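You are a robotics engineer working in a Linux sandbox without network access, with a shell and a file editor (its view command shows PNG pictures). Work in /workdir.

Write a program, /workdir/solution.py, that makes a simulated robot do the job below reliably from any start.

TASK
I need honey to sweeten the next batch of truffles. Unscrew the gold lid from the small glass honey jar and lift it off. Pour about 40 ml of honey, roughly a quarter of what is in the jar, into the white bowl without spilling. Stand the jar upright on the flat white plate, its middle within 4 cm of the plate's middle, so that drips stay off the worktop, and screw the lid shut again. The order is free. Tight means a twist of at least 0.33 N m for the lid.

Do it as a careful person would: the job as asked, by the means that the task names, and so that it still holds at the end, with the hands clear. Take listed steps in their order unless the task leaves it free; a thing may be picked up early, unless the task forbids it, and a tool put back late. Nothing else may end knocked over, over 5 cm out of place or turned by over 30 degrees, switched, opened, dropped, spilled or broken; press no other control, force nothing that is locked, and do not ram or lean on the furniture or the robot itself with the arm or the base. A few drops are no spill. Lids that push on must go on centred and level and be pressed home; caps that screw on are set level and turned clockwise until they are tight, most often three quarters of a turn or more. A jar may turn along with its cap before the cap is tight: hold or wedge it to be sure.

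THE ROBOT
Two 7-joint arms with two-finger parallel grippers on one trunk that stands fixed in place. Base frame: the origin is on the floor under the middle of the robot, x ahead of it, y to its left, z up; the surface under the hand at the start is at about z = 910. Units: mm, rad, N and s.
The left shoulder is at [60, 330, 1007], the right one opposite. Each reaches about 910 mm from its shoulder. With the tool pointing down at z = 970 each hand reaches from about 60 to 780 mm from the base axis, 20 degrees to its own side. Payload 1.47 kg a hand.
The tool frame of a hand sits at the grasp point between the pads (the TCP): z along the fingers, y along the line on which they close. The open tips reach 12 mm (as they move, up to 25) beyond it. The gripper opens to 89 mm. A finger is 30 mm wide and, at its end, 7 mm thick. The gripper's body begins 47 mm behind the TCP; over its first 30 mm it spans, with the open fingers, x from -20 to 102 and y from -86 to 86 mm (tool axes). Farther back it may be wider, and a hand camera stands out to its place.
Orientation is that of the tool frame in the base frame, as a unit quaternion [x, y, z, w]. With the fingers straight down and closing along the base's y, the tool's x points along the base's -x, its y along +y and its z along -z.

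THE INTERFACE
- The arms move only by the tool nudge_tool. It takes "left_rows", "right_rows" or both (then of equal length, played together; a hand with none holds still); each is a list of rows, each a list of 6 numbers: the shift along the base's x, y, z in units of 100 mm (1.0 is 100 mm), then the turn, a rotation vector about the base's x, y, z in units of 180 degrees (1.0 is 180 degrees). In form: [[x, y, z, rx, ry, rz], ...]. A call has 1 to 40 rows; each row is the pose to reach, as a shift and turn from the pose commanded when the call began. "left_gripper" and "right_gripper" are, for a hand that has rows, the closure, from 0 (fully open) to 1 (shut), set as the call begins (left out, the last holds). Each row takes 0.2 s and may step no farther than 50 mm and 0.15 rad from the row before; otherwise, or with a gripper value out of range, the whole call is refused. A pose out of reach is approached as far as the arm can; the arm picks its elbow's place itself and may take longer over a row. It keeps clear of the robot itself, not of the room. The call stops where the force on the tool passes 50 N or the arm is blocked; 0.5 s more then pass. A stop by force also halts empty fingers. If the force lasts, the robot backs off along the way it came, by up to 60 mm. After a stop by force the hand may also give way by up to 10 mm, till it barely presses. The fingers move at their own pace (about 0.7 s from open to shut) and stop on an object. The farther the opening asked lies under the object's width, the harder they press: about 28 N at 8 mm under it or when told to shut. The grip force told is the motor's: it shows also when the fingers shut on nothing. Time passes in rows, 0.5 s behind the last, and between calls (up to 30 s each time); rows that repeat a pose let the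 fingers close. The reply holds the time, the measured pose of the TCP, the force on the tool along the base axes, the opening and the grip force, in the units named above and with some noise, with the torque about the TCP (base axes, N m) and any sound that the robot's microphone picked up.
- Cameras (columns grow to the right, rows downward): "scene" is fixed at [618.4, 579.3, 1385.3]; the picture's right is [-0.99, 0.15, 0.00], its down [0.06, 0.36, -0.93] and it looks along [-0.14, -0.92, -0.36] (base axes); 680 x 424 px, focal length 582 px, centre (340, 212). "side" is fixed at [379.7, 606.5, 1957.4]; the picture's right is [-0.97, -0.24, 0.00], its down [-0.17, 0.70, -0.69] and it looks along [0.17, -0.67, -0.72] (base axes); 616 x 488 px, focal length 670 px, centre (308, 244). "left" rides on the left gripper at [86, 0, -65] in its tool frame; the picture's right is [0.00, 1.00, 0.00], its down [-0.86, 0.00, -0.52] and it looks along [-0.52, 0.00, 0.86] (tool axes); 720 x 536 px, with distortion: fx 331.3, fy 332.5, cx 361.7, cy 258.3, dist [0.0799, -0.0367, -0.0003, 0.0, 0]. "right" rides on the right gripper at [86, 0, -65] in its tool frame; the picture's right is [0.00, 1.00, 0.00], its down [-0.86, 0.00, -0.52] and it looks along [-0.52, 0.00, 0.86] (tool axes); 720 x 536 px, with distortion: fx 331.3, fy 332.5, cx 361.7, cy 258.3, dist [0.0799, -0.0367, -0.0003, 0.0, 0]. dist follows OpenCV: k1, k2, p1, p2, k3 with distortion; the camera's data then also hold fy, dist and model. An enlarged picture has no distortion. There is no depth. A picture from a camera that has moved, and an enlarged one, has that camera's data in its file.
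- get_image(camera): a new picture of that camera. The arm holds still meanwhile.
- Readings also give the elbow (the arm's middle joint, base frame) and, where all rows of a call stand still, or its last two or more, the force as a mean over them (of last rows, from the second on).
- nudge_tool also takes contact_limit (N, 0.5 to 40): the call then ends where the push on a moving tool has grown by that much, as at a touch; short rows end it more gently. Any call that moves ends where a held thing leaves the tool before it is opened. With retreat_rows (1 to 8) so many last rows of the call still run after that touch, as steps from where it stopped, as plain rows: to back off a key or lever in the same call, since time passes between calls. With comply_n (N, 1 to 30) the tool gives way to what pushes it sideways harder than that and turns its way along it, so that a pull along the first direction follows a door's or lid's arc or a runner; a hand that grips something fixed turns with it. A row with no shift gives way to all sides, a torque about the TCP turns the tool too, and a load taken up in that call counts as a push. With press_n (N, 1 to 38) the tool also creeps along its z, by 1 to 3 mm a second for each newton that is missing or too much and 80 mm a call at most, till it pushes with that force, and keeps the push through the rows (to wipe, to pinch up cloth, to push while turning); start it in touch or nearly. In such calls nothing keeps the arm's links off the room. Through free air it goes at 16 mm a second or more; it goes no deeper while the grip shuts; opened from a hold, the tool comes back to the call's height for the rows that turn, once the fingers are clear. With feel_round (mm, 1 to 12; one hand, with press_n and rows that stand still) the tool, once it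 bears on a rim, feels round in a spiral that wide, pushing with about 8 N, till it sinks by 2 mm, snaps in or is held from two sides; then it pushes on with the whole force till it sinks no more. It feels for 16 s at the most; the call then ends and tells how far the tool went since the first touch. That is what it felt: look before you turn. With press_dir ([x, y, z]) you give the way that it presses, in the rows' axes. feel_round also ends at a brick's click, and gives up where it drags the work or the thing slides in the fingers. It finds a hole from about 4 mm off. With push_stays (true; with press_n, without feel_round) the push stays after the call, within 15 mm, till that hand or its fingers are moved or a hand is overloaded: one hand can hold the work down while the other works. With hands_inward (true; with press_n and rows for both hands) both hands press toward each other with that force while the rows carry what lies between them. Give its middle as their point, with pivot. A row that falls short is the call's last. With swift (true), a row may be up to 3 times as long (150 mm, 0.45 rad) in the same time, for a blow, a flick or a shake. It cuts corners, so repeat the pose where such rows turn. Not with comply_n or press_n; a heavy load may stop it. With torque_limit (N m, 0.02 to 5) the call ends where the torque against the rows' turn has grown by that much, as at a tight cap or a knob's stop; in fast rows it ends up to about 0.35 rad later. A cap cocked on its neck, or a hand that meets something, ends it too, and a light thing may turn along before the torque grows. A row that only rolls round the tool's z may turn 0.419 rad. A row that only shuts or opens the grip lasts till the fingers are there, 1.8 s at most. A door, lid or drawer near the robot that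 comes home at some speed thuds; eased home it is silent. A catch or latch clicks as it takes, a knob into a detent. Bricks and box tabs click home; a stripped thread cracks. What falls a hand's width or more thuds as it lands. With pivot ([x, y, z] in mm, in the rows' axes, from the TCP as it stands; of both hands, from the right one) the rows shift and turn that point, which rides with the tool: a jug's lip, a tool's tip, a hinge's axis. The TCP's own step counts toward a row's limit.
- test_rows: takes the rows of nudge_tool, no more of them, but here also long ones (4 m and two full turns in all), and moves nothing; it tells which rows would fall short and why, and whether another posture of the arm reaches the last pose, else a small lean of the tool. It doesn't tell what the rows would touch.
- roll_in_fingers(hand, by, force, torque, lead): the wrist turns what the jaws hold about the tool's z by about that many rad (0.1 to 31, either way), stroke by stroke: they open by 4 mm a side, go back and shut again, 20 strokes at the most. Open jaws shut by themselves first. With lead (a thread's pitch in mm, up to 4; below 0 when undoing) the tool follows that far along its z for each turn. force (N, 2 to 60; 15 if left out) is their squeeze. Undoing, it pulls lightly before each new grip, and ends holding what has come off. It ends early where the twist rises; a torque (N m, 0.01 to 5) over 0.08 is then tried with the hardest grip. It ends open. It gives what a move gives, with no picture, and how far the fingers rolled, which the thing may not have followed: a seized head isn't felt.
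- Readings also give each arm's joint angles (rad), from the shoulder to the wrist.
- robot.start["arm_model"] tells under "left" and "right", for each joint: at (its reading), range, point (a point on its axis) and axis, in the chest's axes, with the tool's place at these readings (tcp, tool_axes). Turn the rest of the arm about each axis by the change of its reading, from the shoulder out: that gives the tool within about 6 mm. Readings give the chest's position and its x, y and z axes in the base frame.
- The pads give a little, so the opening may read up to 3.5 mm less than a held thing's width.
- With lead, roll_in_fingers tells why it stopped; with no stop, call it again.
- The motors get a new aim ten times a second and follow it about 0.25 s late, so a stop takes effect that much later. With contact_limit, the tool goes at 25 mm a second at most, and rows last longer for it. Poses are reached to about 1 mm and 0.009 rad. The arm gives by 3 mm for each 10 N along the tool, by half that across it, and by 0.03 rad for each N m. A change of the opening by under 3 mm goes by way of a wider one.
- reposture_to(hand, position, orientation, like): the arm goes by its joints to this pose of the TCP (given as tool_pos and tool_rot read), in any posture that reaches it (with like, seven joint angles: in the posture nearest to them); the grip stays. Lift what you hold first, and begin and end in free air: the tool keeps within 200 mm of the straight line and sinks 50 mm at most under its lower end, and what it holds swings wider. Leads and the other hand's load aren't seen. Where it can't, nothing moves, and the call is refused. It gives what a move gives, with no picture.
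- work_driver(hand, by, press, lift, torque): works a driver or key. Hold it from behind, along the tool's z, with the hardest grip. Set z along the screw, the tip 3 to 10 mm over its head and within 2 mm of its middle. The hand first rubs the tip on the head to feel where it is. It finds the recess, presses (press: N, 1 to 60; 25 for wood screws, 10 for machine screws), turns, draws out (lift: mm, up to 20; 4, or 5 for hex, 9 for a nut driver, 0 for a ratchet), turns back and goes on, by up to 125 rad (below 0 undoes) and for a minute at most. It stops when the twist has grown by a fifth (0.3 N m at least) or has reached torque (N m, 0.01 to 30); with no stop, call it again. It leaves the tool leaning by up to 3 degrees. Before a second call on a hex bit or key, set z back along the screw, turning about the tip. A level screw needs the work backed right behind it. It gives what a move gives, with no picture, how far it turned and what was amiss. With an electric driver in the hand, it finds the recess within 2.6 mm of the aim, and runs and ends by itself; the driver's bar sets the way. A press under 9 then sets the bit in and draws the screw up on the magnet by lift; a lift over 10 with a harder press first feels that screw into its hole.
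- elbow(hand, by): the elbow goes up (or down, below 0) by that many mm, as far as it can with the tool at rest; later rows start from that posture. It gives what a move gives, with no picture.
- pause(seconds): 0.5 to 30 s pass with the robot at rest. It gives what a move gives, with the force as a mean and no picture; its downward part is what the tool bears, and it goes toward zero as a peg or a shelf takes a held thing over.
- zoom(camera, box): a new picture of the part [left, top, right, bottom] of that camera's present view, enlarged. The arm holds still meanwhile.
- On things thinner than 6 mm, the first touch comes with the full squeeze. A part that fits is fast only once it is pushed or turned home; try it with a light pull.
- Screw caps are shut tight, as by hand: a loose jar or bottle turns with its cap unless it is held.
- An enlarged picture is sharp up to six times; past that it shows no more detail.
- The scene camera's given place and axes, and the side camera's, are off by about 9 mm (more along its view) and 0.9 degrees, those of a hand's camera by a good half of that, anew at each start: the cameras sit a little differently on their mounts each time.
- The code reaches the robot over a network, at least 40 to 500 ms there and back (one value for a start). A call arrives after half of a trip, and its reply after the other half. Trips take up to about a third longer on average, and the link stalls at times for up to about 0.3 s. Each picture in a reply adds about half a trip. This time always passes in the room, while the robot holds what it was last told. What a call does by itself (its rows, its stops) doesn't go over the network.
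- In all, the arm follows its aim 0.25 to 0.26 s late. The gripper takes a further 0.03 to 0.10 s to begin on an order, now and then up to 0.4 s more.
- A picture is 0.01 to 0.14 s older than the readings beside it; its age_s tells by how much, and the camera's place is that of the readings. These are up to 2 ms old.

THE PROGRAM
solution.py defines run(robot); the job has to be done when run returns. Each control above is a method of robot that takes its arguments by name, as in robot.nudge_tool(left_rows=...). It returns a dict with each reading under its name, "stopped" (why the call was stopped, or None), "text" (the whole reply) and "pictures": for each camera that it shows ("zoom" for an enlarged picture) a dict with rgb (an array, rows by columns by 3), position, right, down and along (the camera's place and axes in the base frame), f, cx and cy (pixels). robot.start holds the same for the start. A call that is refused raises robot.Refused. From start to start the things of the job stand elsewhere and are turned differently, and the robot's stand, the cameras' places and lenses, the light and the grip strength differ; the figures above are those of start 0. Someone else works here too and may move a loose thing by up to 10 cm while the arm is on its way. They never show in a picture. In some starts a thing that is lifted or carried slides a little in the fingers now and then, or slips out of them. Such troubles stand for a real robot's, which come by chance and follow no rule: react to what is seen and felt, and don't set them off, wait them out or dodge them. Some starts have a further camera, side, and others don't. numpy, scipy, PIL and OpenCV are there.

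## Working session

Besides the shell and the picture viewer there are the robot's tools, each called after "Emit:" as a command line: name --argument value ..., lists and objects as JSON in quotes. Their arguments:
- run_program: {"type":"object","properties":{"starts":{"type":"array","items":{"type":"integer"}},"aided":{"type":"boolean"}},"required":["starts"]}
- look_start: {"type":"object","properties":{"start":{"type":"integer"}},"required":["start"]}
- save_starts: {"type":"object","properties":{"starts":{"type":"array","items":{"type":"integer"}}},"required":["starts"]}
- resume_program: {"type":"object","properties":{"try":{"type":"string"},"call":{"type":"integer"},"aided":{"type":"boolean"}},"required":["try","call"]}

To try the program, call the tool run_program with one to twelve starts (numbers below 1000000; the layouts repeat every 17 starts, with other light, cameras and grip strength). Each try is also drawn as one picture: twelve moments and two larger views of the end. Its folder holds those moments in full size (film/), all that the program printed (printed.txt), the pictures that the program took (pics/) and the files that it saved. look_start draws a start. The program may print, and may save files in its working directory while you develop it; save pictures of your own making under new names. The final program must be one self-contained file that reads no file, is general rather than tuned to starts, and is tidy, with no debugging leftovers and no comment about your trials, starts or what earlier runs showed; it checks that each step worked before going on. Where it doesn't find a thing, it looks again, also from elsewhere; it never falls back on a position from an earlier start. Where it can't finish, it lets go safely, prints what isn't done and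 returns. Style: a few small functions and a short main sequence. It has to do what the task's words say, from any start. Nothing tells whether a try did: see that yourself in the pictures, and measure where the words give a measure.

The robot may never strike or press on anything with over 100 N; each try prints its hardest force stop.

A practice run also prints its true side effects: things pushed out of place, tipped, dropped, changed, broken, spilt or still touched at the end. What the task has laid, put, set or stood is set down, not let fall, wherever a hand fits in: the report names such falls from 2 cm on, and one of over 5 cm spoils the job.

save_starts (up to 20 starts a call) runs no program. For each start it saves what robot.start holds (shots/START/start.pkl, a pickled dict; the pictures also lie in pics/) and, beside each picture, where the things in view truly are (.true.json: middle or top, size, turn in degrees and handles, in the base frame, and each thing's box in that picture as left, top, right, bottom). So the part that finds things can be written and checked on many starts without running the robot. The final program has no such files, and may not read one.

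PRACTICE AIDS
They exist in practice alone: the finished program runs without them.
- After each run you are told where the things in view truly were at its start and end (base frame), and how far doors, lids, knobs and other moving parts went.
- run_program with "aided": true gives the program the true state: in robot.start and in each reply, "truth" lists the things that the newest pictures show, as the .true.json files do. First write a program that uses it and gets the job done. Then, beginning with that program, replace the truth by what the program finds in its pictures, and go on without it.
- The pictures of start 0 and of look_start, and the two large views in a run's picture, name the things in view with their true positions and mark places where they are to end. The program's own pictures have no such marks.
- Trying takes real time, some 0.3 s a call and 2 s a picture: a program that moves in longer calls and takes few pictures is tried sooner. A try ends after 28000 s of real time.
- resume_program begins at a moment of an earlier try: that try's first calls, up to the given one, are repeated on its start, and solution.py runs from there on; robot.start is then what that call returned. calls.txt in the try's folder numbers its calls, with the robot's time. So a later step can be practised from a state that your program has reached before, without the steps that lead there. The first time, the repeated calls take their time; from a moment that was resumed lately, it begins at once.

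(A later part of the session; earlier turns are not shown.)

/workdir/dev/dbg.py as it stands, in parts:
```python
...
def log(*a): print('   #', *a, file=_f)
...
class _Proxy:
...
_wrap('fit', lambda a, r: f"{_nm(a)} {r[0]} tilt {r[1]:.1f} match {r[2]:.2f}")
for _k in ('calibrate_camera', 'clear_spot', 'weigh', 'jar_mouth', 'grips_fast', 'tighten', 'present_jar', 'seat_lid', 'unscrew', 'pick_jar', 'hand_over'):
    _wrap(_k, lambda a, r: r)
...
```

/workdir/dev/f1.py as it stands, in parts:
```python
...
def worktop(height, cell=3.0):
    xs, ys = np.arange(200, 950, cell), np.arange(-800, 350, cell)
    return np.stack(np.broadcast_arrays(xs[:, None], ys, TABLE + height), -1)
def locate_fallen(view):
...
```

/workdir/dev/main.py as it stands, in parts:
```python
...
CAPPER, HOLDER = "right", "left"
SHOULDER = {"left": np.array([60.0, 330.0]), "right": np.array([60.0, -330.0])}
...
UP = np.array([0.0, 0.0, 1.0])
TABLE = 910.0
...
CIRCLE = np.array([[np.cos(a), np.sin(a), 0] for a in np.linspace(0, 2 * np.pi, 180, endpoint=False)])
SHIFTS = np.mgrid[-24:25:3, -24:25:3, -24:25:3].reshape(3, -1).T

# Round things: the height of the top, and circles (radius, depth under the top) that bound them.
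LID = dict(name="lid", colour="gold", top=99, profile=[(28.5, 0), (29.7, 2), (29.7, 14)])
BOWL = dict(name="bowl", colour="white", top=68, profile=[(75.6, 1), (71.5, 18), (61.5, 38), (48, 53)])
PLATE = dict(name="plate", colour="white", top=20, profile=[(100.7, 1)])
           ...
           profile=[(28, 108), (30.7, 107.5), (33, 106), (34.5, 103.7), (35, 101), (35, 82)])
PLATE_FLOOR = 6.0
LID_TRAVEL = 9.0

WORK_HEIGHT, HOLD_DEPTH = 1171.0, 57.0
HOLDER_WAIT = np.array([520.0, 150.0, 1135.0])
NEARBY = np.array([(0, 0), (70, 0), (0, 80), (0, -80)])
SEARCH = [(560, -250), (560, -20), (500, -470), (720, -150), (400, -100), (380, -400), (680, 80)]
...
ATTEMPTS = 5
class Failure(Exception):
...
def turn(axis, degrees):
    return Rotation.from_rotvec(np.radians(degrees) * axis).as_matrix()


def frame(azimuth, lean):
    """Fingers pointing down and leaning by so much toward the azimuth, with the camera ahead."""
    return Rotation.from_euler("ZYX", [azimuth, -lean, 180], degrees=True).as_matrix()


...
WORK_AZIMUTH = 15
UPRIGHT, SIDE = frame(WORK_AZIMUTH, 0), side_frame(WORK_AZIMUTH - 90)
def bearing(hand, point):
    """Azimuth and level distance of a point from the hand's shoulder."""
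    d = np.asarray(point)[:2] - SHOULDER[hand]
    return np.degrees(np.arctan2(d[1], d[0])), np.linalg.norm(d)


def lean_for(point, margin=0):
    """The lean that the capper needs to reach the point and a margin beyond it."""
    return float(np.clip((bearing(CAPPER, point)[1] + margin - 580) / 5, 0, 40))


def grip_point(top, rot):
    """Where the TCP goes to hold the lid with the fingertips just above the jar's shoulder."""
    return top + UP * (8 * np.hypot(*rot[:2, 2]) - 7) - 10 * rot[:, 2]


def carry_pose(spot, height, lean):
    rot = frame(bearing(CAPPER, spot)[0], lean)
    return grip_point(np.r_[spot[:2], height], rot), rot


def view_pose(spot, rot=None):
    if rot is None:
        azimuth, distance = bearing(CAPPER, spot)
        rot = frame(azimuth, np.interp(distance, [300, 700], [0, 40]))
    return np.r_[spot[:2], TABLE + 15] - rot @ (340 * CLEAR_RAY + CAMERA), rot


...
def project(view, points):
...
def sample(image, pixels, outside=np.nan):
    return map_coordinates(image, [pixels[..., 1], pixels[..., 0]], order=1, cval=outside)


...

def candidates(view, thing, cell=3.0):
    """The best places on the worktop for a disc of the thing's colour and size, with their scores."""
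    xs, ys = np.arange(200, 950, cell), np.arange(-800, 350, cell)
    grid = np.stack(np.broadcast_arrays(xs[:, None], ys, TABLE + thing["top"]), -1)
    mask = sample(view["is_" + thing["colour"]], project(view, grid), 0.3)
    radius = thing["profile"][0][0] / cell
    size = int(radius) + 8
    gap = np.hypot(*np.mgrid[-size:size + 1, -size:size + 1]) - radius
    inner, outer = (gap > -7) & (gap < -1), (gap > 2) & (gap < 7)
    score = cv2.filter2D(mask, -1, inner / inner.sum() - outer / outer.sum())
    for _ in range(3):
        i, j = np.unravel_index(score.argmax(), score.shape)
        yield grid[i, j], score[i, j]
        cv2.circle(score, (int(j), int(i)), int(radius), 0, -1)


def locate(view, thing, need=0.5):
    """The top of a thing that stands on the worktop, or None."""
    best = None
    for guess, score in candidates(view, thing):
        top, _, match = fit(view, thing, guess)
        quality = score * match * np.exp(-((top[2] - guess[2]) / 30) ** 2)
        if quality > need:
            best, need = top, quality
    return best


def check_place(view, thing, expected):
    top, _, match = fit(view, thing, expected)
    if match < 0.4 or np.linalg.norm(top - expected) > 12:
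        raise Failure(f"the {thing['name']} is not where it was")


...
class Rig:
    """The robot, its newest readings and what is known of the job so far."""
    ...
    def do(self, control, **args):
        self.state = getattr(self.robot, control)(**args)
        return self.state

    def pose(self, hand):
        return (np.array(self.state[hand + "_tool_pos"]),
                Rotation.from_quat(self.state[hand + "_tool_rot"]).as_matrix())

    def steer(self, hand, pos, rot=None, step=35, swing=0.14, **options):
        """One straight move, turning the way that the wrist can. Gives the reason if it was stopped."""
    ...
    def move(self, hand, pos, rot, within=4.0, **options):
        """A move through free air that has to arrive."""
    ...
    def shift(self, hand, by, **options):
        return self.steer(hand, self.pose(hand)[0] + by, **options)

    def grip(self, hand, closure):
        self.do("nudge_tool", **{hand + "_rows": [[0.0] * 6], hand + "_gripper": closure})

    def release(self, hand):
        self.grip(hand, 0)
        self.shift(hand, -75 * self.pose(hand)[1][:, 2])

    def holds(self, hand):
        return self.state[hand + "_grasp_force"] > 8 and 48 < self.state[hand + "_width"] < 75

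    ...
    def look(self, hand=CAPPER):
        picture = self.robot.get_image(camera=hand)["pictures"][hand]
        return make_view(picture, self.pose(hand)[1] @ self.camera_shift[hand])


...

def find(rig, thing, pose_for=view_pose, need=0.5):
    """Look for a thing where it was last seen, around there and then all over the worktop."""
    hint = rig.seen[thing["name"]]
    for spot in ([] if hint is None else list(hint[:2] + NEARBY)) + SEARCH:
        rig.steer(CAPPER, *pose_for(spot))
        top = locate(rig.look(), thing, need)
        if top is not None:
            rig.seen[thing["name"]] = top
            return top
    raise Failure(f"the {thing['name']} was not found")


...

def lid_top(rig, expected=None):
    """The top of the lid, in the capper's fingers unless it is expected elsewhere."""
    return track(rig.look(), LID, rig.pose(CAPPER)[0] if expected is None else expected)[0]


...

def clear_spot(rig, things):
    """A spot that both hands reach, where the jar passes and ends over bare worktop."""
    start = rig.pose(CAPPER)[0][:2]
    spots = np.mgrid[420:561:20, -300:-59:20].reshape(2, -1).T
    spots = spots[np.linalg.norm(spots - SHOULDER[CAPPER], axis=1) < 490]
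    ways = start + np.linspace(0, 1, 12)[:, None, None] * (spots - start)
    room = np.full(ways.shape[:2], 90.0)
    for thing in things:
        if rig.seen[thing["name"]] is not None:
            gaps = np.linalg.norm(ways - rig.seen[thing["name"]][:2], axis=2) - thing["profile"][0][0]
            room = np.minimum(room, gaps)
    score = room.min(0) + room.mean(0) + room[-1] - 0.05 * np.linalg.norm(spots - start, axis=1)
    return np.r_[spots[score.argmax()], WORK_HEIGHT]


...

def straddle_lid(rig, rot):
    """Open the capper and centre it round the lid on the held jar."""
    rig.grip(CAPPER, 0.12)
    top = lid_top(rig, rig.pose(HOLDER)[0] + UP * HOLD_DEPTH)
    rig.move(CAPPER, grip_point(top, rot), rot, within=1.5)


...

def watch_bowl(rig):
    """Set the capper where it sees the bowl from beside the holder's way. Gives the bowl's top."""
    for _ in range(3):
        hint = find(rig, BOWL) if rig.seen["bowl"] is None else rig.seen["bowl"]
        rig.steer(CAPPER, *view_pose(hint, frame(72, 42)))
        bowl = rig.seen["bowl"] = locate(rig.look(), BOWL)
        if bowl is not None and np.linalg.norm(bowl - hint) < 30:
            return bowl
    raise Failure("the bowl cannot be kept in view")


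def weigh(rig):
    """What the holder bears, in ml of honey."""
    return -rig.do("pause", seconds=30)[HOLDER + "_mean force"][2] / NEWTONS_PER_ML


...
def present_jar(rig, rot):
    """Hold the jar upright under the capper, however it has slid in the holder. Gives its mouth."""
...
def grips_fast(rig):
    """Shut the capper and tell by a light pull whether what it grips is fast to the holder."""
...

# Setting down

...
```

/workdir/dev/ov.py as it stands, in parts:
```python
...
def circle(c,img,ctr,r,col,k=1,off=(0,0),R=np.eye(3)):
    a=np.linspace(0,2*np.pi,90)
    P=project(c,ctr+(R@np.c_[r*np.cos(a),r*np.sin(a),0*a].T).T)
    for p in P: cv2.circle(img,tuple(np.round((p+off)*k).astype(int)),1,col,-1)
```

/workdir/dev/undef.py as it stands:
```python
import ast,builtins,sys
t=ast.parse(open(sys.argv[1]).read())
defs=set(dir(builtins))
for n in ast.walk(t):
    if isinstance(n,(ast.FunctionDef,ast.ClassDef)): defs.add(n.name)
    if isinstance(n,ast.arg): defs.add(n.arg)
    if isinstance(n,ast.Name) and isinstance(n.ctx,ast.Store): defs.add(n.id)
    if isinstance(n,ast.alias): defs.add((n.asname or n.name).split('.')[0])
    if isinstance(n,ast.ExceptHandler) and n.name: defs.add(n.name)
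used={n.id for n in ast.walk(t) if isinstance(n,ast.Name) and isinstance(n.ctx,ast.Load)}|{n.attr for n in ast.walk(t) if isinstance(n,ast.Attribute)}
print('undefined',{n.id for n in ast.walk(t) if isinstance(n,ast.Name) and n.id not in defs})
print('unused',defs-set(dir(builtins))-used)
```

View /workdir/dev/m.png

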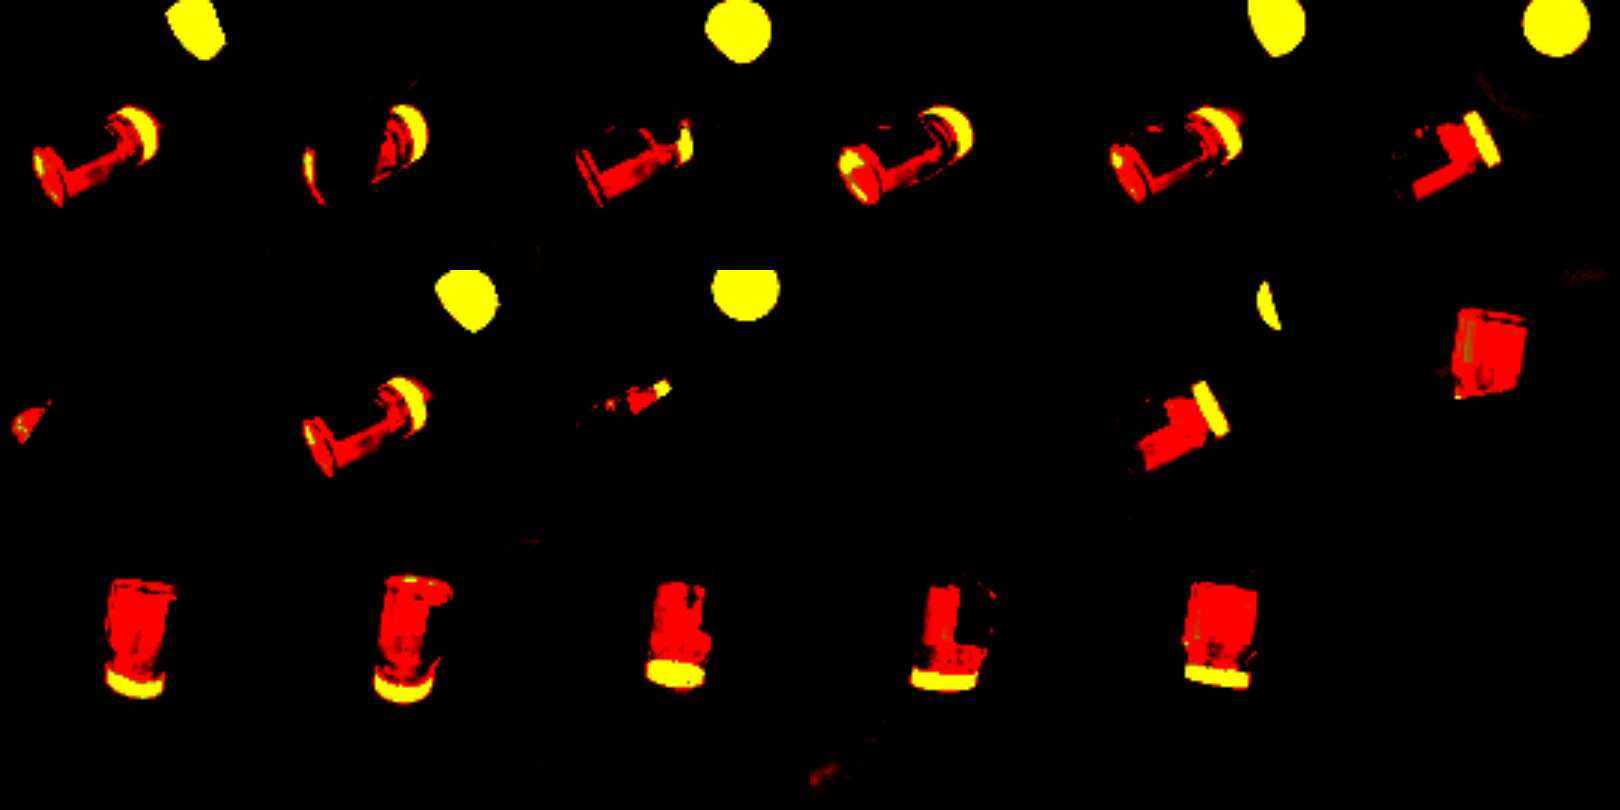

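```bash
cd /workdir; cat > dev/p1.py <<'E'
s=open('dev/main.py').read()
def rep(a,b):
    global s
    assert s.count(a)==1,(s.count(a),a)
    s=s.replace(a,b)
def between(a,b,new):
    global s
    i=s.index(a); j=s.index(b,i) if b else len(s)
    s=s[:i]+new+s[j:]
rep('''PLATE_FLOOR = 6.0
LID_TRAVEL = 9.0

WORK_HEIGHT, HOLD_DEPTH = 1171.0, 57.0
HOLDER_WAIT = np.array([520.0, 150.0, 1135.0])
''','''JAR_RADIUS, LID_MIDDLE, LID_TRAVEL = 35.0, 92.0, 9.0

WORK_HEIGHT, HOLD_DEPTH, CLEARANCE = 1171.0, 57.0, 25.0
HOLDER_WAIT = np.array([520.0, 150.0, 1150.0])
''')
between('def candidates(','def locate(','''def worktop(view, key, height, outside=0.0):
    """A grid of points at a height over the worktop, and what a colour map shows at them."""
    xs, ys = np.arange(200, 950, CELL), np.arange(-800, 350, CELL)
    grid = np.stack(np.broadcast_arrays(xs[:, None], ys, TABLE + height), -1)
    return grid, sample(view[key], project(view, grid), outside)


def candidates(view, thing):
    """The best places on the worktop for a disc of the thing's colour and size, with their scores."""
    grid, mask = worktop(view, "is_" + thing["colour"], thing["top"], 0.3)
    radius = thing["profile"][0][0] / CELL
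    size = int(radius) + 8
    gap = np.hypot(*np.mgrid[-size:size + 1, -size:size + 1]) - radius
    inner, outer = (gap > -7) & (gap < -1), (gap > 2) & (gap < 7)
    score = cv2.filter2D(mask, -1, inner / inner.sum() - outer / outer.sum())
    for _ in range(3):
        i, j = np.unravel_index(score.argmax(), score.shape)
        yield grid[i, j], score[i, j]
        cv2.circle(score, (int(j), int(i)), int(radius), 0, -1)


''')
rep('''SHIFTS = np.mgrid[-24:25:3, -24:25:3, -24:25:3].reshape(3, -1).T
''','''SHIFTS = np.mgrid[-24:25:3, -24:25:3, -24:25:3].reshape(3, -1).T
CELL = 3.0
''')
rep('''def check_place(view''','''def locate_fallen(view, need=0.55):
    """The middle of the lid of a jar that lies on its side and the azimuth toward its foot, or None."""
    grid, gold = worktop(view, "is_gold", JAR_RADIUS)
    honey = np.clip(worktop(view, "amber", JAR_RADIUS)[1] * 10 - 0.7, 0, 1) * (1 - gold)
    best = None
    for azimuth in range(0, 360, 5):
        along, across = np.tensordot(turn(UP, -azimuth)[:2, :2], np.mgrid[-30:31, -30:31] * CELL, 1)
        gap = np.maximum(abs(along) - 7, abs(across) - 28)
        band, rim, body = gap < 0, (gap > 4) & (gap < 16), (abs(along - 50) < 35) & (abs(across) < 30)
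        score = cv2.filter2D(gold, -1, band / band.sum() - rim / rim.sum())
        score *= np.minimum(4 * cv2.filter2D(honey, -1, body / body.sum()), 1)
        if score.max() > need:
            best, need = (grid.reshape(-1, 3)[score.argmax()], azimuth), score.max()
    return best


def check_place(view''')
between('def find(rig','def lid_top(','''def views(rig, hint, pose_for=view_pose):
    """Pictures of the place where a thing was last seen, of its surroundings and of all the worktop."""
    for spot in ([] if hint is None else list(hint[:2] + NEARBY)) + SEARCH:
        stopped = rig.steer(CAPPER, *pose_for(spot))
        if stopped:
            raise Failure(f"the search was stopped: {stopped}")
        yield rig.look()


def find(rig, thing, pose_for=view_pose, need=0.5):
    for view in views(rig, rig.seen[thing["name"]], pose_for):
        top = locate(view, thing, need)
        if top is not None:
            rig.seen[thing["name"]] = top
            return top
    raise Failure(f"the {thing['name']} was not found")


def find_fallen(rig):
    """Search for a jar that lies on its side, and measure it from straight above."""
    for lid, _ in filter(None, map(locate_fallen, views(rig, rig.seen["lid"]))):
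        rig.steer(CAPPER, *view_pose(lid, frame(bearing(CAPPER, lid)[0], 15)))
        fallen = locate_fallen(rig.look())
        if fallen:
            return fallen
    raise Failure("the jar was not found")


def calibrate_camera(rig, top):
    """Learn how the capper's camera sits on its mount from three views of the lid."""
    rot = frame(bearing(CAPPER, top)[0], lean_for(top))
    rows, seen = [], []
    for roll in (0, -65, 65):
        rig.move(CAPPER, grip_point(top, rot) - 70 * rot[:, 2], rot @ turn(UP, roll), swing=0.3 if roll else 0.14)
        spot = locate(rig.look(), LID)
        if spot is not None and np.linalg.norm(spot - top) < 30:
            rows.append(np.c_[np.eye(3)[:, :2], -rig.pose(CAPPER)[1]])
            seen.append(spot - UP * (TABLE + LID["top"]))
    if len(rows) > 1:
        rows, seen = np.vstack(rows), np.hstack(seen)
        answer = np.linalg.lstsq(rows, seen, rcond=None)[0]
        if np.abs(rows @ answer - seen).max() < 4:
            rig.camera_shift[CAPPER] += answer[2:]
            return
    raise Failure("the views of the lid do not agree")


''')
between('def clear_spot(','def straddle_lid(','''def room(rig, thing, points):
    """How far the points are from the rim of a thing, seen from above."""
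    return np.linalg.norm(points - rig.seen[thing["name"]][:2], axis=-1) - thing["profile"][0][0]


def clear_spot(rig, things):
    """A spot that both hands reach, where the jar passes and ends over bare worktop."""
    start = rig.pose(CAPPER)[0][:2]
    spots = np.mgrid[420:561:20, -300:-59:20].reshape(2, -1).T
    spots = spots[np.linalg.norm(spots - SHOULDER[CAPPER], axis=1) < 490]
    ways = start + np.linspace(0, 1, 12)[:, None, None] * (spots - start)
    free = np.min([room(rig, thing, ways) for thing in things], axis=0).clip(max=90)
    score = free.min(0) + free.mean(0) + free[-1] - 0.05 * np.linalg.norm(spots - start, axis=1)
    return np.r_[spots[score.argmax()], WORK_HEIGHT]


def get_ready(rig):
    """Bring both arms into postures from which all later poses follow, and see where things stand."""
    for hand, pos, rot, joints in (
            (HOLDER, HOLDER_WAIT, SIDE, [0.3, -0.1, -0.4, 2.3, 1.6, 1.4, 0.9]),
            (CAPPER, np.array([430.0, -260.0, 1170.0]), frame(10, 25), [0.1, -0.5, 0.1, 2.1, 0.0, 1.2, 0.0])):
        try:
            rig.do("reposture_to", hand=hand, position=pos.tolist(), like=joints,
                   orientation=Rotation.from_matrix(rot).as_quat().tolist())
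        except rig.robot.Refused:
            rig.steer(hand, pos)
            raise
    calibrate_camera(rig, find(rig, LID))
    find(rig, BOWL)
    find(rig, PLATE)


# Moving the shut jar

def park_holder(rig):
    if np.linalg.norm(rig.pose(HOLDER)[0] - HOLDER_WAIT) > 10:
        rig.release(HOLDER)
        rig.move(HOLDER, HOLDER_WAIT, SIDE)


def stand_up(rig, lid, azimuth):
    """Right a fallen jar: raise its lid in a loose grip, so that it swings up on the edge of its foot."""
    rot = frame((azimuth + 90) % 180 - 90, 0)
    foot, across = turn(UP, azimuth)[:, :2].T
    for height, options in ((100, {}), (10, dict(step=6, contact_limit=8))):
        rig.move(CAPPER, lid - 4 * foot + height * UP, rot, **options)
    rig.grip(CAPPER, 0.355)
    arm = JAR_RADIUS * UP - LID_MIDDLE * foot
    rows = [np.r_[(turn(across, angle) @ arm - arm) / 100, 0, 0, 0].tolist() for angle in range(3, 91, 3)]
    rig.do("nudge_tool", right_rows=rows, contact_limit=15)
    rig.release(CAPPER)


def pick_jar(rig, lean=0):
    """Grip the jar by its lid, with the capper leaning by at least so much."""
    park_holder(rig)
    rig.release(CAPPER)
    try:
        top = find(rig, LID)
    except Failure:
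        stand_up(rig, *find_fallen(rig))
        top = find(rig, LID)
    rot = frame(bearing(CAPPER, top)[0], max(lean, lean_for(top)))
    rig.move(CAPPER, grip_point(top, rot) - 50 * rot[:, 2], rot)
    top = lid_top(rig, top)
    rig.move(CAPPER, grip_point(top, rot), rot, step=6, contact_limit=10)
    check_place(rig.look(), LID, top)
    rig.grip(CAPPER, 1)
    if not rig.holds(CAPPER):
        raise Failure("the lid was missed")


def carry(rig, spot):
    """Take the hanging jar over a spot, slowly and no higher than the things on its way ask for."""
    start, rot = rig.pose(CAPPER)
    way = np.linspace(start[:2], spot[:2], 20)
    hurdle = max(thing["top"] * (room(rig, thing, way).min() < JAR_RADIUS + 20) for thing in (BOWL, PLATE))
    goal = carry_pose(spot, TABLE + hurdle + CLEARANCE + LID["top"], rig.lean())
    try:
        rig.move(CAPPER, np.r_[start[:2], goal[0][2]], rot, step=15, contact_limit=8)
        rig.move(CAPPER, *goal, step=15, contact_limit=4)
    finally:
        rig.seen["lid"] = rig.pose(CAPPER)[0]


def set_down(rig, depth):
    if not rig.shift(CAPPER, -depth * UP, step=max(3, depth / 35), contact_limit=4) or not rig.holds(CAPPER):
        raise Failure("no support was felt under the load")
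    rig.release(CAPPER)


def hand_over(rig):
    park_holder(rig)
    rig.work = clear_spot(rig, (BOWL, PLATE))
    carry(rig, rig.work)
    rot = frame(WORK_AZIMUTH, rig.lean())
    rig.move(CAPPER, grip_point(rig.work, rot), rot, step=15)
    hold = lid_top(rig) - UP * HOLD_DEPTH
    rig.move(HOLDER, hold - 80 * SIDE[:, 2], SIDE, within=2)
    rig.move(HOLDER, hold, SIDE, step=6, contact_limit=8)
    rig.grip(HOLDER, 1)
    if not rig.holds(HOLDER):
        raise Failure("the holding hand missed the jar")


# Opening the jar

''')
between('def watch_bowl(','def weigh(','''def watch_bowl(rig):
    """Set the capper where it sees the bowl from beside the holder's way. Gives the bowl's top."""
    for _ in range(3):
        hint = rig.seen["bowl"]
        if np.linalg.norm(find(rig, BOWL, lambda spot: view_pose(spot, frame(72, 42))) - hint) < 30:
            return rig.seen["bowl"]
    raise Failure("the bowl cannot be kept in view")


''')
between('# Setting down',None,'''# Ending

def take_back(rig, lean):
    straddle_lid(rig, frame(WORK_AZIMUTH, lean))
    rig.grip(CAPPER, 1)
    if not rig.holds(CAPPER):
        raise Failure("the lid was missed")


def place_jar(rig):
    if rig.come_off is not None:
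        raise Failure("the jar is not shut")
    lean = lean_for(rig.seen["plate"], 100)
    if rig.holds(HOLDER):
        take_back(rig, lean)
    elif not rig.holds(CAPPER):
        pick_jar(rig, lean)
    park_holder(rig)
    carry(rig, rig.seen["plate"])
    try:
        check_place(rig.look(), PLATE, rig.seen["plate"])
    except Failure:
        rig.rise(WORK_HEIGHT)
        find(rig, PLATE, lambda spot: carry_pose(spot, WORK_HEIGHT, rig.lean()), need=0.25)
        raise
    set_down(rig, CLEARANCE + BOWL["top"])
    off = np.linalg.norm((find(rig, LID) - find(rig, PLATE, need=0.25))[:2])
    if off > 30:
        raise Failure(f"the jar stands {off:.0f} mm from the plate's middle")


def let_go(rig):
    """Set a lid and a jar that are still in the hands down on clear spots of the worktop."""
    for _ in range(2):
        if rig.holds(HOLDER) and not rig.holds(CAPPER):
            rig.grip(CAPPER, 0.12)
            rig.move(CAPPER, grip_point(present_jar(rig, UPRIGHT) - LID_TRAVEL * UP, UPRIGHT), UPRIGHT,
                     step=6, contact_limit=8)
        if not rig.holds(HOLDER) or grips_fast(rig):
            park_holder(rig)
        if rig.holds(CAPPER):
            rig.rise(WORK_HEIGHT + 55)
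            rig.move(HOLDER, HOLDER_WAIT, SIDE)
            rig.seen["lid"] = clear_spot(rig, (BOWL, PLATE, LID))
            rig.move(CAPPER, *carry_pose(rig.seen["lid"], WORK_HEIGHT, rig.lean()))
            set_down(rig, WORK_HEIGHT - TABLE)
    rig.release(CAPPER)


def attempt(rig, step, task):
    """Try a step several times; each try takes up the job as it finds it. Tells whether it worked."""
    for _ in range(ATTEMPTS):
        try:
            step(rig)
            return True
        except (Failure, rig.robot.Refused) as error:
            reason = error
    print(f"Not done: {task} ({reason})")
    return False


def run(robot):
    rig = Rig(robot)
    if attempt(rig, get_ready, "the whole job"):
        attempt(rig, open_jar, "open the jar")
        attempt(rig, pour, "pour the honey")
        attempt(rig, close_jar, "screw the lid shut")
        attempt(rig, place_jar, "stand the jar on the plate")
        attempt(rig, let_go, "let go")
''')
rep('''    def grip(self, hand, closure):''','''    def rise(self, height):
        pos, rot = self.pose(CAPPER)
        self.move(CAPPER, np.r_[pos[:2], height], rot, step=15)

    def grip(self, hand, closure):''')
open('dev/main.py','w').write(s)
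E
python dev/p1.py; python dev/undef.py; wc -l dev/main.py
sed -i "s/'seat_lid', 'unscrew', 'pick_jar', 'hand_over')/'seat_lid', 'unscrew', 'pick_jar', 'hand_over', 'locate_fallen', 'carry', 'stand_up')/" dev/dbg.py
cat > dev/r3.py <<'E'

def run(robot):
    rig = Rig.__new__(Rig); rig.robot = _Proxy(robot); rig.robot._last = robot.start; rig.state = robot.start
    rig.camera_shift = {CAPPER: np.zeros(3), HOLDER: np.zeros(3)}; rig.come_off = None; rig.work = None
    rig.seen = dict(lid=np.array([600., -140, 1009]), bowl=None, plate=None)
    rig.release(CAPPER)
    stand_up(rig, *find_fallen(rig))
    log('found', find(rig, LID))
E
cat dev/main.py dev/dbg.py dev/r3.py > solution.py
```

```text
701 dev/main.pyTraceback (most recent call last):
  File "/workdir/dev/undef.py", line 2, in <module>
    t=ast.parse(open(sys.argv[1]).read())
                     ~~~~~~~~^^^
IndexError: list index out of range
```

Emit:
resume_program --try "018_start27" --call 16 --aided true

```text
start 27: the program ran to its end; ended at 56 s after 15 calls; force stops 0; side effects: none; picture: runs/023_start27/film.png
truly, at the start (base frame, mm): honey jar middle [622.0, -242.0, 958.0], turned 108.0 degrees; cereal bowl middle [480.0, -29.0, 944.0], turned -163.0 degrees; side plate top [588.0, -415.0, 916.0], turned -86.0 degrees; food processor dial middle [148.0, -529.0, 981.0], turned to 0.0 degrees (shut 0.0, open 60.0); lid middle [622.0, -242.0, 1002.0], turned 108.0 degrees
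truly, at the end (base frame, mm): honey jar middle [597.0, -112.0, 958.0], turned 143.0 degrees; cereal bowl middle [456.0, 2.0, 944.0], turned -166.0 degrees; side plate top [588.0, -415.0, 916.0], turned -86.0 degrees; lid middle [597.0, -112.0, 1002.0], turned 143.0 degrees; pan support middle [715.0, 302.0, 934.0], turned -90.0 degrees; side plate middle [588.0, -415.0, 920.0], turned -86.0 degrees
truly, parts that move: food processor dial turns from 0 (shut) to 60 (open) degrees: 0 at the start, 0 to 0 on the way, 0 at the end
```

```bash
cd /workdir; python dev/undef.py dev/main.py; grep -v "^      L p" runs/023_start27/log.txt
```

```text
undefined set()
unused {'__init__', 'run', '_'}
[1] t29.8 nudge_tool {'right_rows': 1, 'right_gripper': 0}
      R p[476.2, -74.8, 1173.5] F[0.24, -0.23, -0.13] T[-0.01, 0.0, 0.01] w88.6 g0.1 q[ 0.4  0.1  0.2  1.3 -0.   1.7  0.3]
[2] t31.2 nudge_tool {'right_rows': 3}
      R p[477.8, -75.0, 1247.5] F[-0.3, 0.2, 0.2] T[-0.04, 0.02, 0.01] w88.6 g0.0 q[ 0.4  0.3  0.2  0.8 -0.1  2.1  0.3]
[3] t32.7 nudge_tool {'right_rows': 4}
      R p[485.4, -178.4, 1160.1] F[-0.9, 0.1, -0.2] T[0.01, -0.02, -0.03] w88.6 g0.1 q[ 0.2 -0.4  0.1  2.1  0.   1.  -0. ]
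[4] tNone get_image {'camera': 'right'} honey jar [632.0, -118.0, 945.0] tilt 90 yaw 82.0; cereal bowl [456.0, 2.0, 944.0] tilt 0 yaw -166.0; lid [677.0, -124.0, 945.0] tilt 90 yaw 82.0;
   # locate_fallen (array([ 689., -128.,  945.]), 170)
[5] t36.0 nudge_tool {'right_rows': 5}
      R p[626.3, -148.5, 1183.5] F[-0.7, 0.2, -0.1] T[0.01, -0.03, 0.02] w88.6 g0.1 q[ 0.2  0.3  0.1  1.2 -0.   1.5  0. ]
[6] tNone get_image {'camera': 'right'} honey jar [632.0, -118.0, 945.0] tilt 90 yaw 82.0; cereal bowl [456.0, 2.0, 944.0] tilt 0 yaw -166.0; lid [677.0, -124.0, 945.0] tilt 90 yaw 82.0;
   # locate_fallen (array([ 677., -125.,  945.]), 170)
[7] t38.5 nudge_tool {'right_rows': 5}
      R p[679.6, -126.8, 1048.3] F[0.2, 0.2, 0.6] T[0.01, -0.05, 0.04] w88.6 g0.3 q[ 0.3  0.8  0.   0.7 -0.   1.7  0.5]
[8] t43.6 nudge_tool {'right_rows': 16, 'contact_limit': 8}
      R p[683.7, -124.4, 949.0] F[0.0, 0.7, -0.2] T[0.03, 0.01, 0.01] w88.6 g0.1 q[ 0.3  0.7  0.   1.1 -0.   1.4  0.5]
[9] t44.7 nudge_tool {'right_rows': 2, 'contact_limit': 8}
      R p[681.0, -125.8, 955.4] F[0.2, 0.9, -0.5] T[0.0, 0.04, 0.0] w88.6 g0.1 q[ 0.3  0.7  0.   1.1 -0.   1.4  0.5]
[10] t45.9 nudge_tool {'right_rows': 1, 'right_gripper': 0.355}
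      R p[681.0, -125.7, 955.5] F[-0.19, 0.05, 0.12] T[0.05, -0.05, 0.04] w59.3 g4.1 q[ 0.3  0.7  0.   1.1 -0.   1.4  0.5]
[11] t51.2 nudge_tool {'right_rows': 30, 'contact_limit': 15}
      R p[602.0, -112.3, 1018.3] F[-0.5, 0.2, 0.0] T[0.0, 0.03, 0.02] w58.4 g1.9 q[ 0.3  0.4  0.   1.4 -0.   1.4  0.6]
      stopped in row 23 (right hand): the held thing left the tool; the commanded pose is now the measured one
[12] t52.4 nudge_tool {'right_rows': 1, 'right_gripper': 0}
      R p[602.0, -112.4, 1018.4] F[0.18, 0.05, -0.07] T[0.03, 0.02, 0.04] w89.0 g0.0 q[ 0.3  0.4  0.   1.4 -0.   1.4  0.6]
[13] t53.6 nudge_tool {'right_rows': 3}
      R p[599.9, -110.8, 1093.4] F[0.3, -0.7, 0.1] T[0.0, 0.02, -0.02] w89.0 g0.0 q[ 0.4  0.4  0.   1.1 -0.   1.6  0.6]
   # stand_up None
[14] t55.4 nudge_tool {'right_rows': 5}
      R p[490.0, -181.2, 1161.2] F[-0.2, 0.2, -0.7] T[-0.03, 0.03, 0.01] w89.0 g0.1 q[ 0.3 -0.4 -0.   2.1 -0.   1.  -0. ]
[15] tNone get_image {'camera': 'right'} honey jar [597.0, -112.0, 958.0] tilt 0 yaw 143.0; cereal bowl [456.0, 2.0, 944.0] tilt 0 yaw -166.0; lid [597.0, -112.0, 1002.0] tilt 0 yaw 143.0;
   # fit lid [ 597.3 -113.  1010. ] tilt 0.0 match 0.97
   # fit lid [ 599.  -111.9 1005.8] tilt 0.0 match 0.71
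   # fit lid [ 569. -113. 1009.] tilt 0.0 match 0.00
   # locate lid [ 597.3 -113.  1010. ]
   # found [ 597.3 -113.  1010. ]
```

View /workdir/runs/023_start27/film.png

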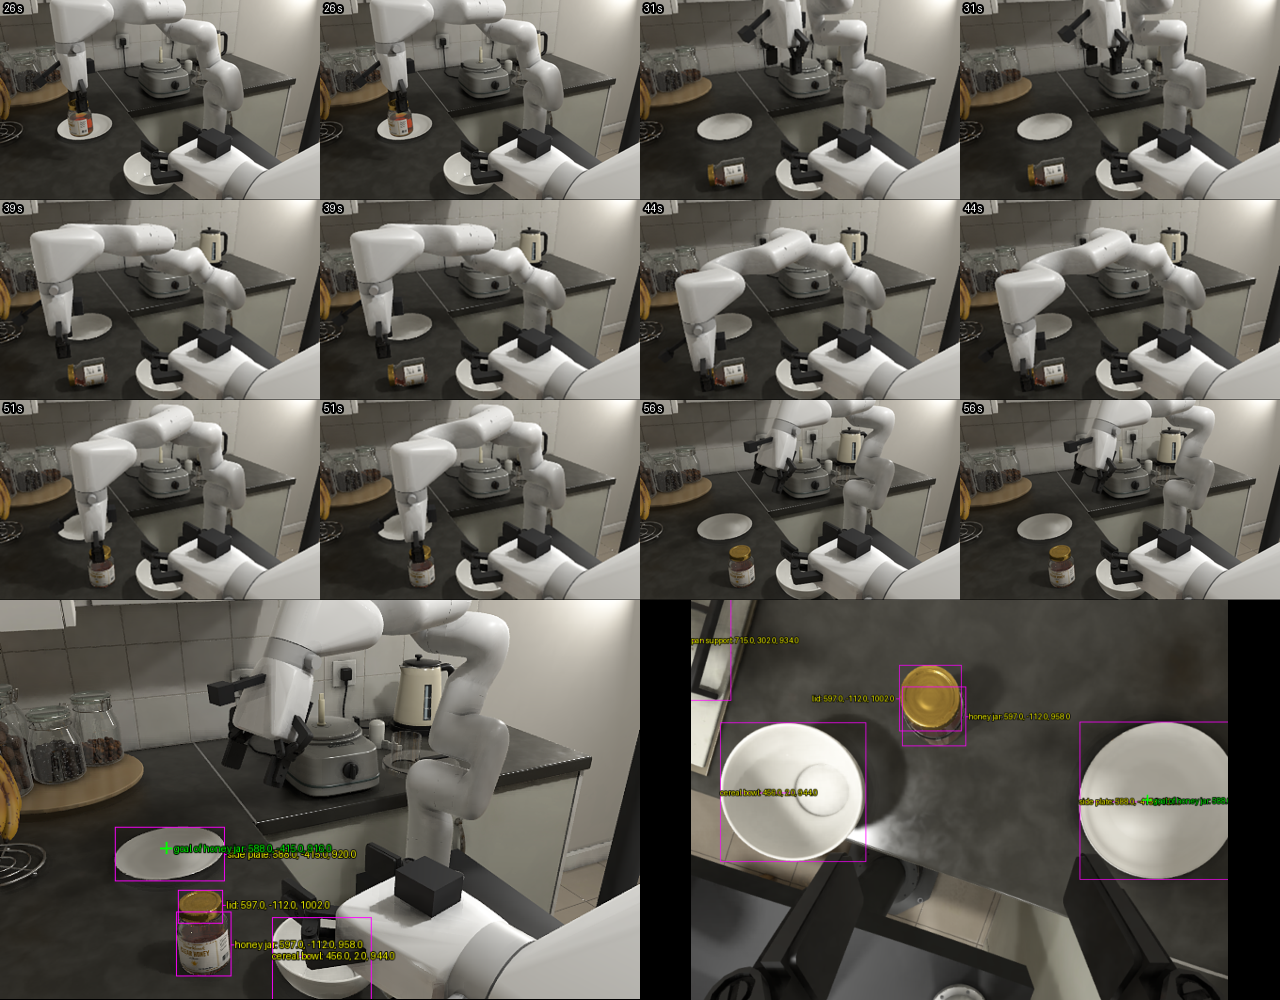

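Emit:
resume_program --try "021_start36" --call 93 --aided true

```text
start 36: the program ran to its end; ended at 288 s after 14 calls; force stops 0; side effects: none; picture: runs/024_start36/film.png
truly, at the start (base frame, mm): honey jar middle [402.0, -87.0, 958.0], turned -39.0 degrees; cereal bowl middle [399.0, 53.0, 944.0], turned 91.0 degrees; side plate top [723.0, -168.0, 916.0], turned -70.0 degrees; lid middle [402.0, -87.0, 1002.0], turned -39.0 degrees; spark button middle [435.0, 299.0, 920.0], slid to -0.0 (shut 0.0, open 3.0)
truly, at the end (base frame, mm): honey jar middle [579.0, -154.0, 958.0], turned -64.0 degrees; cereal bowl middle [399.0, 53.0, 944.0], turned 91.0 degrees; side plate top [723.0, -168.0, 916.0], turned -70.0 degrees; lid middle [579.0, -154.0, 1002.0], turned 14.0 degrees; small burner cap middle [565.0, 294.0, 938.0], turned -90.0 degrees; spark button middle [435.0, 299.0, 920.0], slid to -0.0 (shut 0.0, open 3.0); pan support middle [665.0, 302.0, 934.0], turned -90.0 degrees; front right hob knob middle [437.0, 363.0, 927.0], turned to 0.0 degrees (shut 0.0, open 160.0); side plate middle [723.0, -168.0, 920.0], turned -70.0 degrees; large burner cap middle [765.0, 294.0, 938.0], turned -90.0 degrees; back right hob knob middle [437.0, 419.0, 927.0], turned to 0.0 degrees (shut 0.0, open 160.0); orange middle [730.0, 418.0, 1007.0], turned 30.0 degrees; orange middle [688.0, 477.0, 1004.0], turned -44.0 degrees; back left hob knob middle [437.0, 475.0, 927.0], turned to 0.0 degrees (shut 0.0, open 160.0); green apple middle [741.0, 496.0, 1050.0], turned -65.0 degrees; butternut squash middle [837.0, 449.0, 1067.0], turned -26.0 degrees
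truly, parts that move: spark button slides from 0 (shut) to 3 (open) mm: -0 at the start, -0 to -0 on the way, -0 at the end; front right hob knob turns from 0 (shut) to 160 (open) degrees: 0 at the start, 0 to 0 on the way, 0 at the end; back right hob knob turns from 0 (shut) to 160 (open) degrees: 0 at the start, 0 to 0 on the way, 0 at the end; back left hob knob turns from 0 (shut) to 160 (open) degrees: 0 at the start, 0 to 0 on the way, 0 at the end; oven timer dial turns from 0 (shut) to 270 (open) degrees: 0 at the start, 0 to 0 on the way, 0 at the end
```

```bash
cd /workdir; grep -v "^      L p" runs/024_start36/log.txt | cut -c1-200; cat dev/main.py dev/dbg.py > solution.py
```

```text
[1] t258.0 nudge_tool {'right_rows': 1, 'right_gripper': 0}
      R p[699.4, -163.0, 1176.7] F[-0.06, -0.18, 0.14] T[0.02, 0.0, -0.02] w89.0 g0.0 q[ 0.1  0.2  0.1  1.6 -0.   0.7  0. ]
[2] t259.5 nudge_tool {'right_rows': 3}
      R p[652.4, -174.0, 1235.3] F[-0.8, 0.2, 0.0] T[-0.03, 0.04, 0.01] w89.0 g0.1 q[ 0.1  0.   0.1  1.6 -0.   0.9  0. ]
[3] t261.6 nudge_tool {'right_rows': 6}
      R p[489.0, -179.2, 1159.9] F[0.6, 0.0, 0.6] T[-0.01, 0.02, -0.01] w89.0 g0.1 q[ 0.2 -0.4  0.1  2.1  0.1  1.  -0.1]
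[4] tNone get_image {'camera': 'right'} honey jar [541.0, -70.0, 945.0] tilt 90 yaw -146.0; cereal bowl [399.0, 53.0, 944.0] tilt 0 yaw 91.0; lid [522.0, -30.0, 945.0] tilt 90 yaw 26.0;
   # locate_fallen (array([518., -29., 945.]), 300)
[5] t264.1 nudge_tool {'right_rows': 4}
      R p[463.5, -66.3, 1179.4] F[-1.0, 0.2, 0.5] T[-0.03, 0.01, 0.0] w89.0 g0.1 q[ 0.3 -0.2  0.3  1.7  0.1  1.4 -0. ]
[6] tNone get_image {'camera': 'right'} honey jar [541.0, -70.0, 945.0] tilt 90 yaw -146.0; cereal bowl [399.0, 53.0, 944.0] tilt 0 yaw 91.0; lid [522.0, -30.0, 945.0] tilt 90 yaw 26.0;
   # locate_fallen (array([524., -38., 945.]), 295)
[7] t268.8 nudge_tool {'right_rows': 13}
      R p[521.5, -33.5, 1044.7] F[0.3, -0.3, -0.5] T[0.0, 0.01, 0.02] w89.0 g0.1 q[ 0.3  0.2  0.3  1.5 -0.1  1.4  1.8]
[8] t273.1 nudge_tool {'right_rows': 15, 'contact_limit': 8}
      R p[523.0, -33.7, 956.1] F[0.1, 0.3, 0.3] T[0.01, -0.01, 0.0] w89.0 g0.1 q[ 0.3  0.3  0.3  1.7 -0.1  1.1  1.8]
[9] t274.8 nudge_tool {'right_rows': 1, 'right_gripper': 0.355}
      R p[523.0, -33.6, 956.1] F[-0.02, -0.14, 0.22] T[0.02, 0.0, -0.03] w60.0 g8.0 q[ 0.3  0.3  0.3  1.7 -0.1  1.1  1.8]
[10] t281.7 nudge_tool {'right_rows': 30, 'contact_limit': 15}
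      R p[576.6, -149.9, 1012.6] F[0.0, 0.7, -3.1] T[0.08, -0.01, 0.01] w58.7 g3.1 q[ 0.2  0.2  0.2  1.6 -0.1  1.3  1.5]
[11] t282.8 nudge_tool {'right_rows': 1, 'right_gripper': 0}
      R p[576.7, -149.9, 1012.8] F[0.23, -0.28, -0.59] T[0.01, -0.01, -0.02] w88.7 g0.1 q[ 0.2  0.2  0.2  1.6 -0.1  1.3  1.5]
[12] t284.3 nudge_tool {'right_rows': 3}
      R p[578.6, -150.3, 1089.7] F[0.3, -0.1, 0.3] T[0.01, 0.03, -0.02] w88.7 g0.0 q[ 0.2  0.3  0.2  1.4 -0.1  1.5  1.5]
   # stand_up None
[13] t287.2 nudge_tool {'right_rows': 11}
      R p[485.9, -178.8, 1157.9] F[0.9, -0.4, 0.3] T[-0.02, 0.04, 0.04] w88.7 g0.1 q[ 0.3 -0.4  0.1  2.1  0.   1.  -0. ]
[14] tNone get_image {'camera': 'right'} honey jar [579.0, -154.0, 958.0] tilt 0 yaw -64.0; cereal bowl [399.0, 53.0, 944.0] tilt 0 yaw 91.0; lid [579.0, -154.0, 1002.0] tilt 0 yaw 14.0;
   # fit lid [ 580.1 -160.3 1007.6] tilt 0.0 match 0.99
   # fit lid [409.6  29.1 955. ] tilt 0.0 match 0.62
   # fit lid [ 605. -158. 1009.] tilt 0.0 match 0.00
   # locate lid [ 580.1 -160.3 1007.6]
   # found [ 580.1 -160.3 1007.6]
```

```bash
cd /workdir; sed -i 's/rig.grip(CAPPER, 0.355)/rig.grip(CAPPER, 0.362)/' dev/main.py; cat dev/main.py dev/dbg.py > solution.py
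```

```text
(no output)
```

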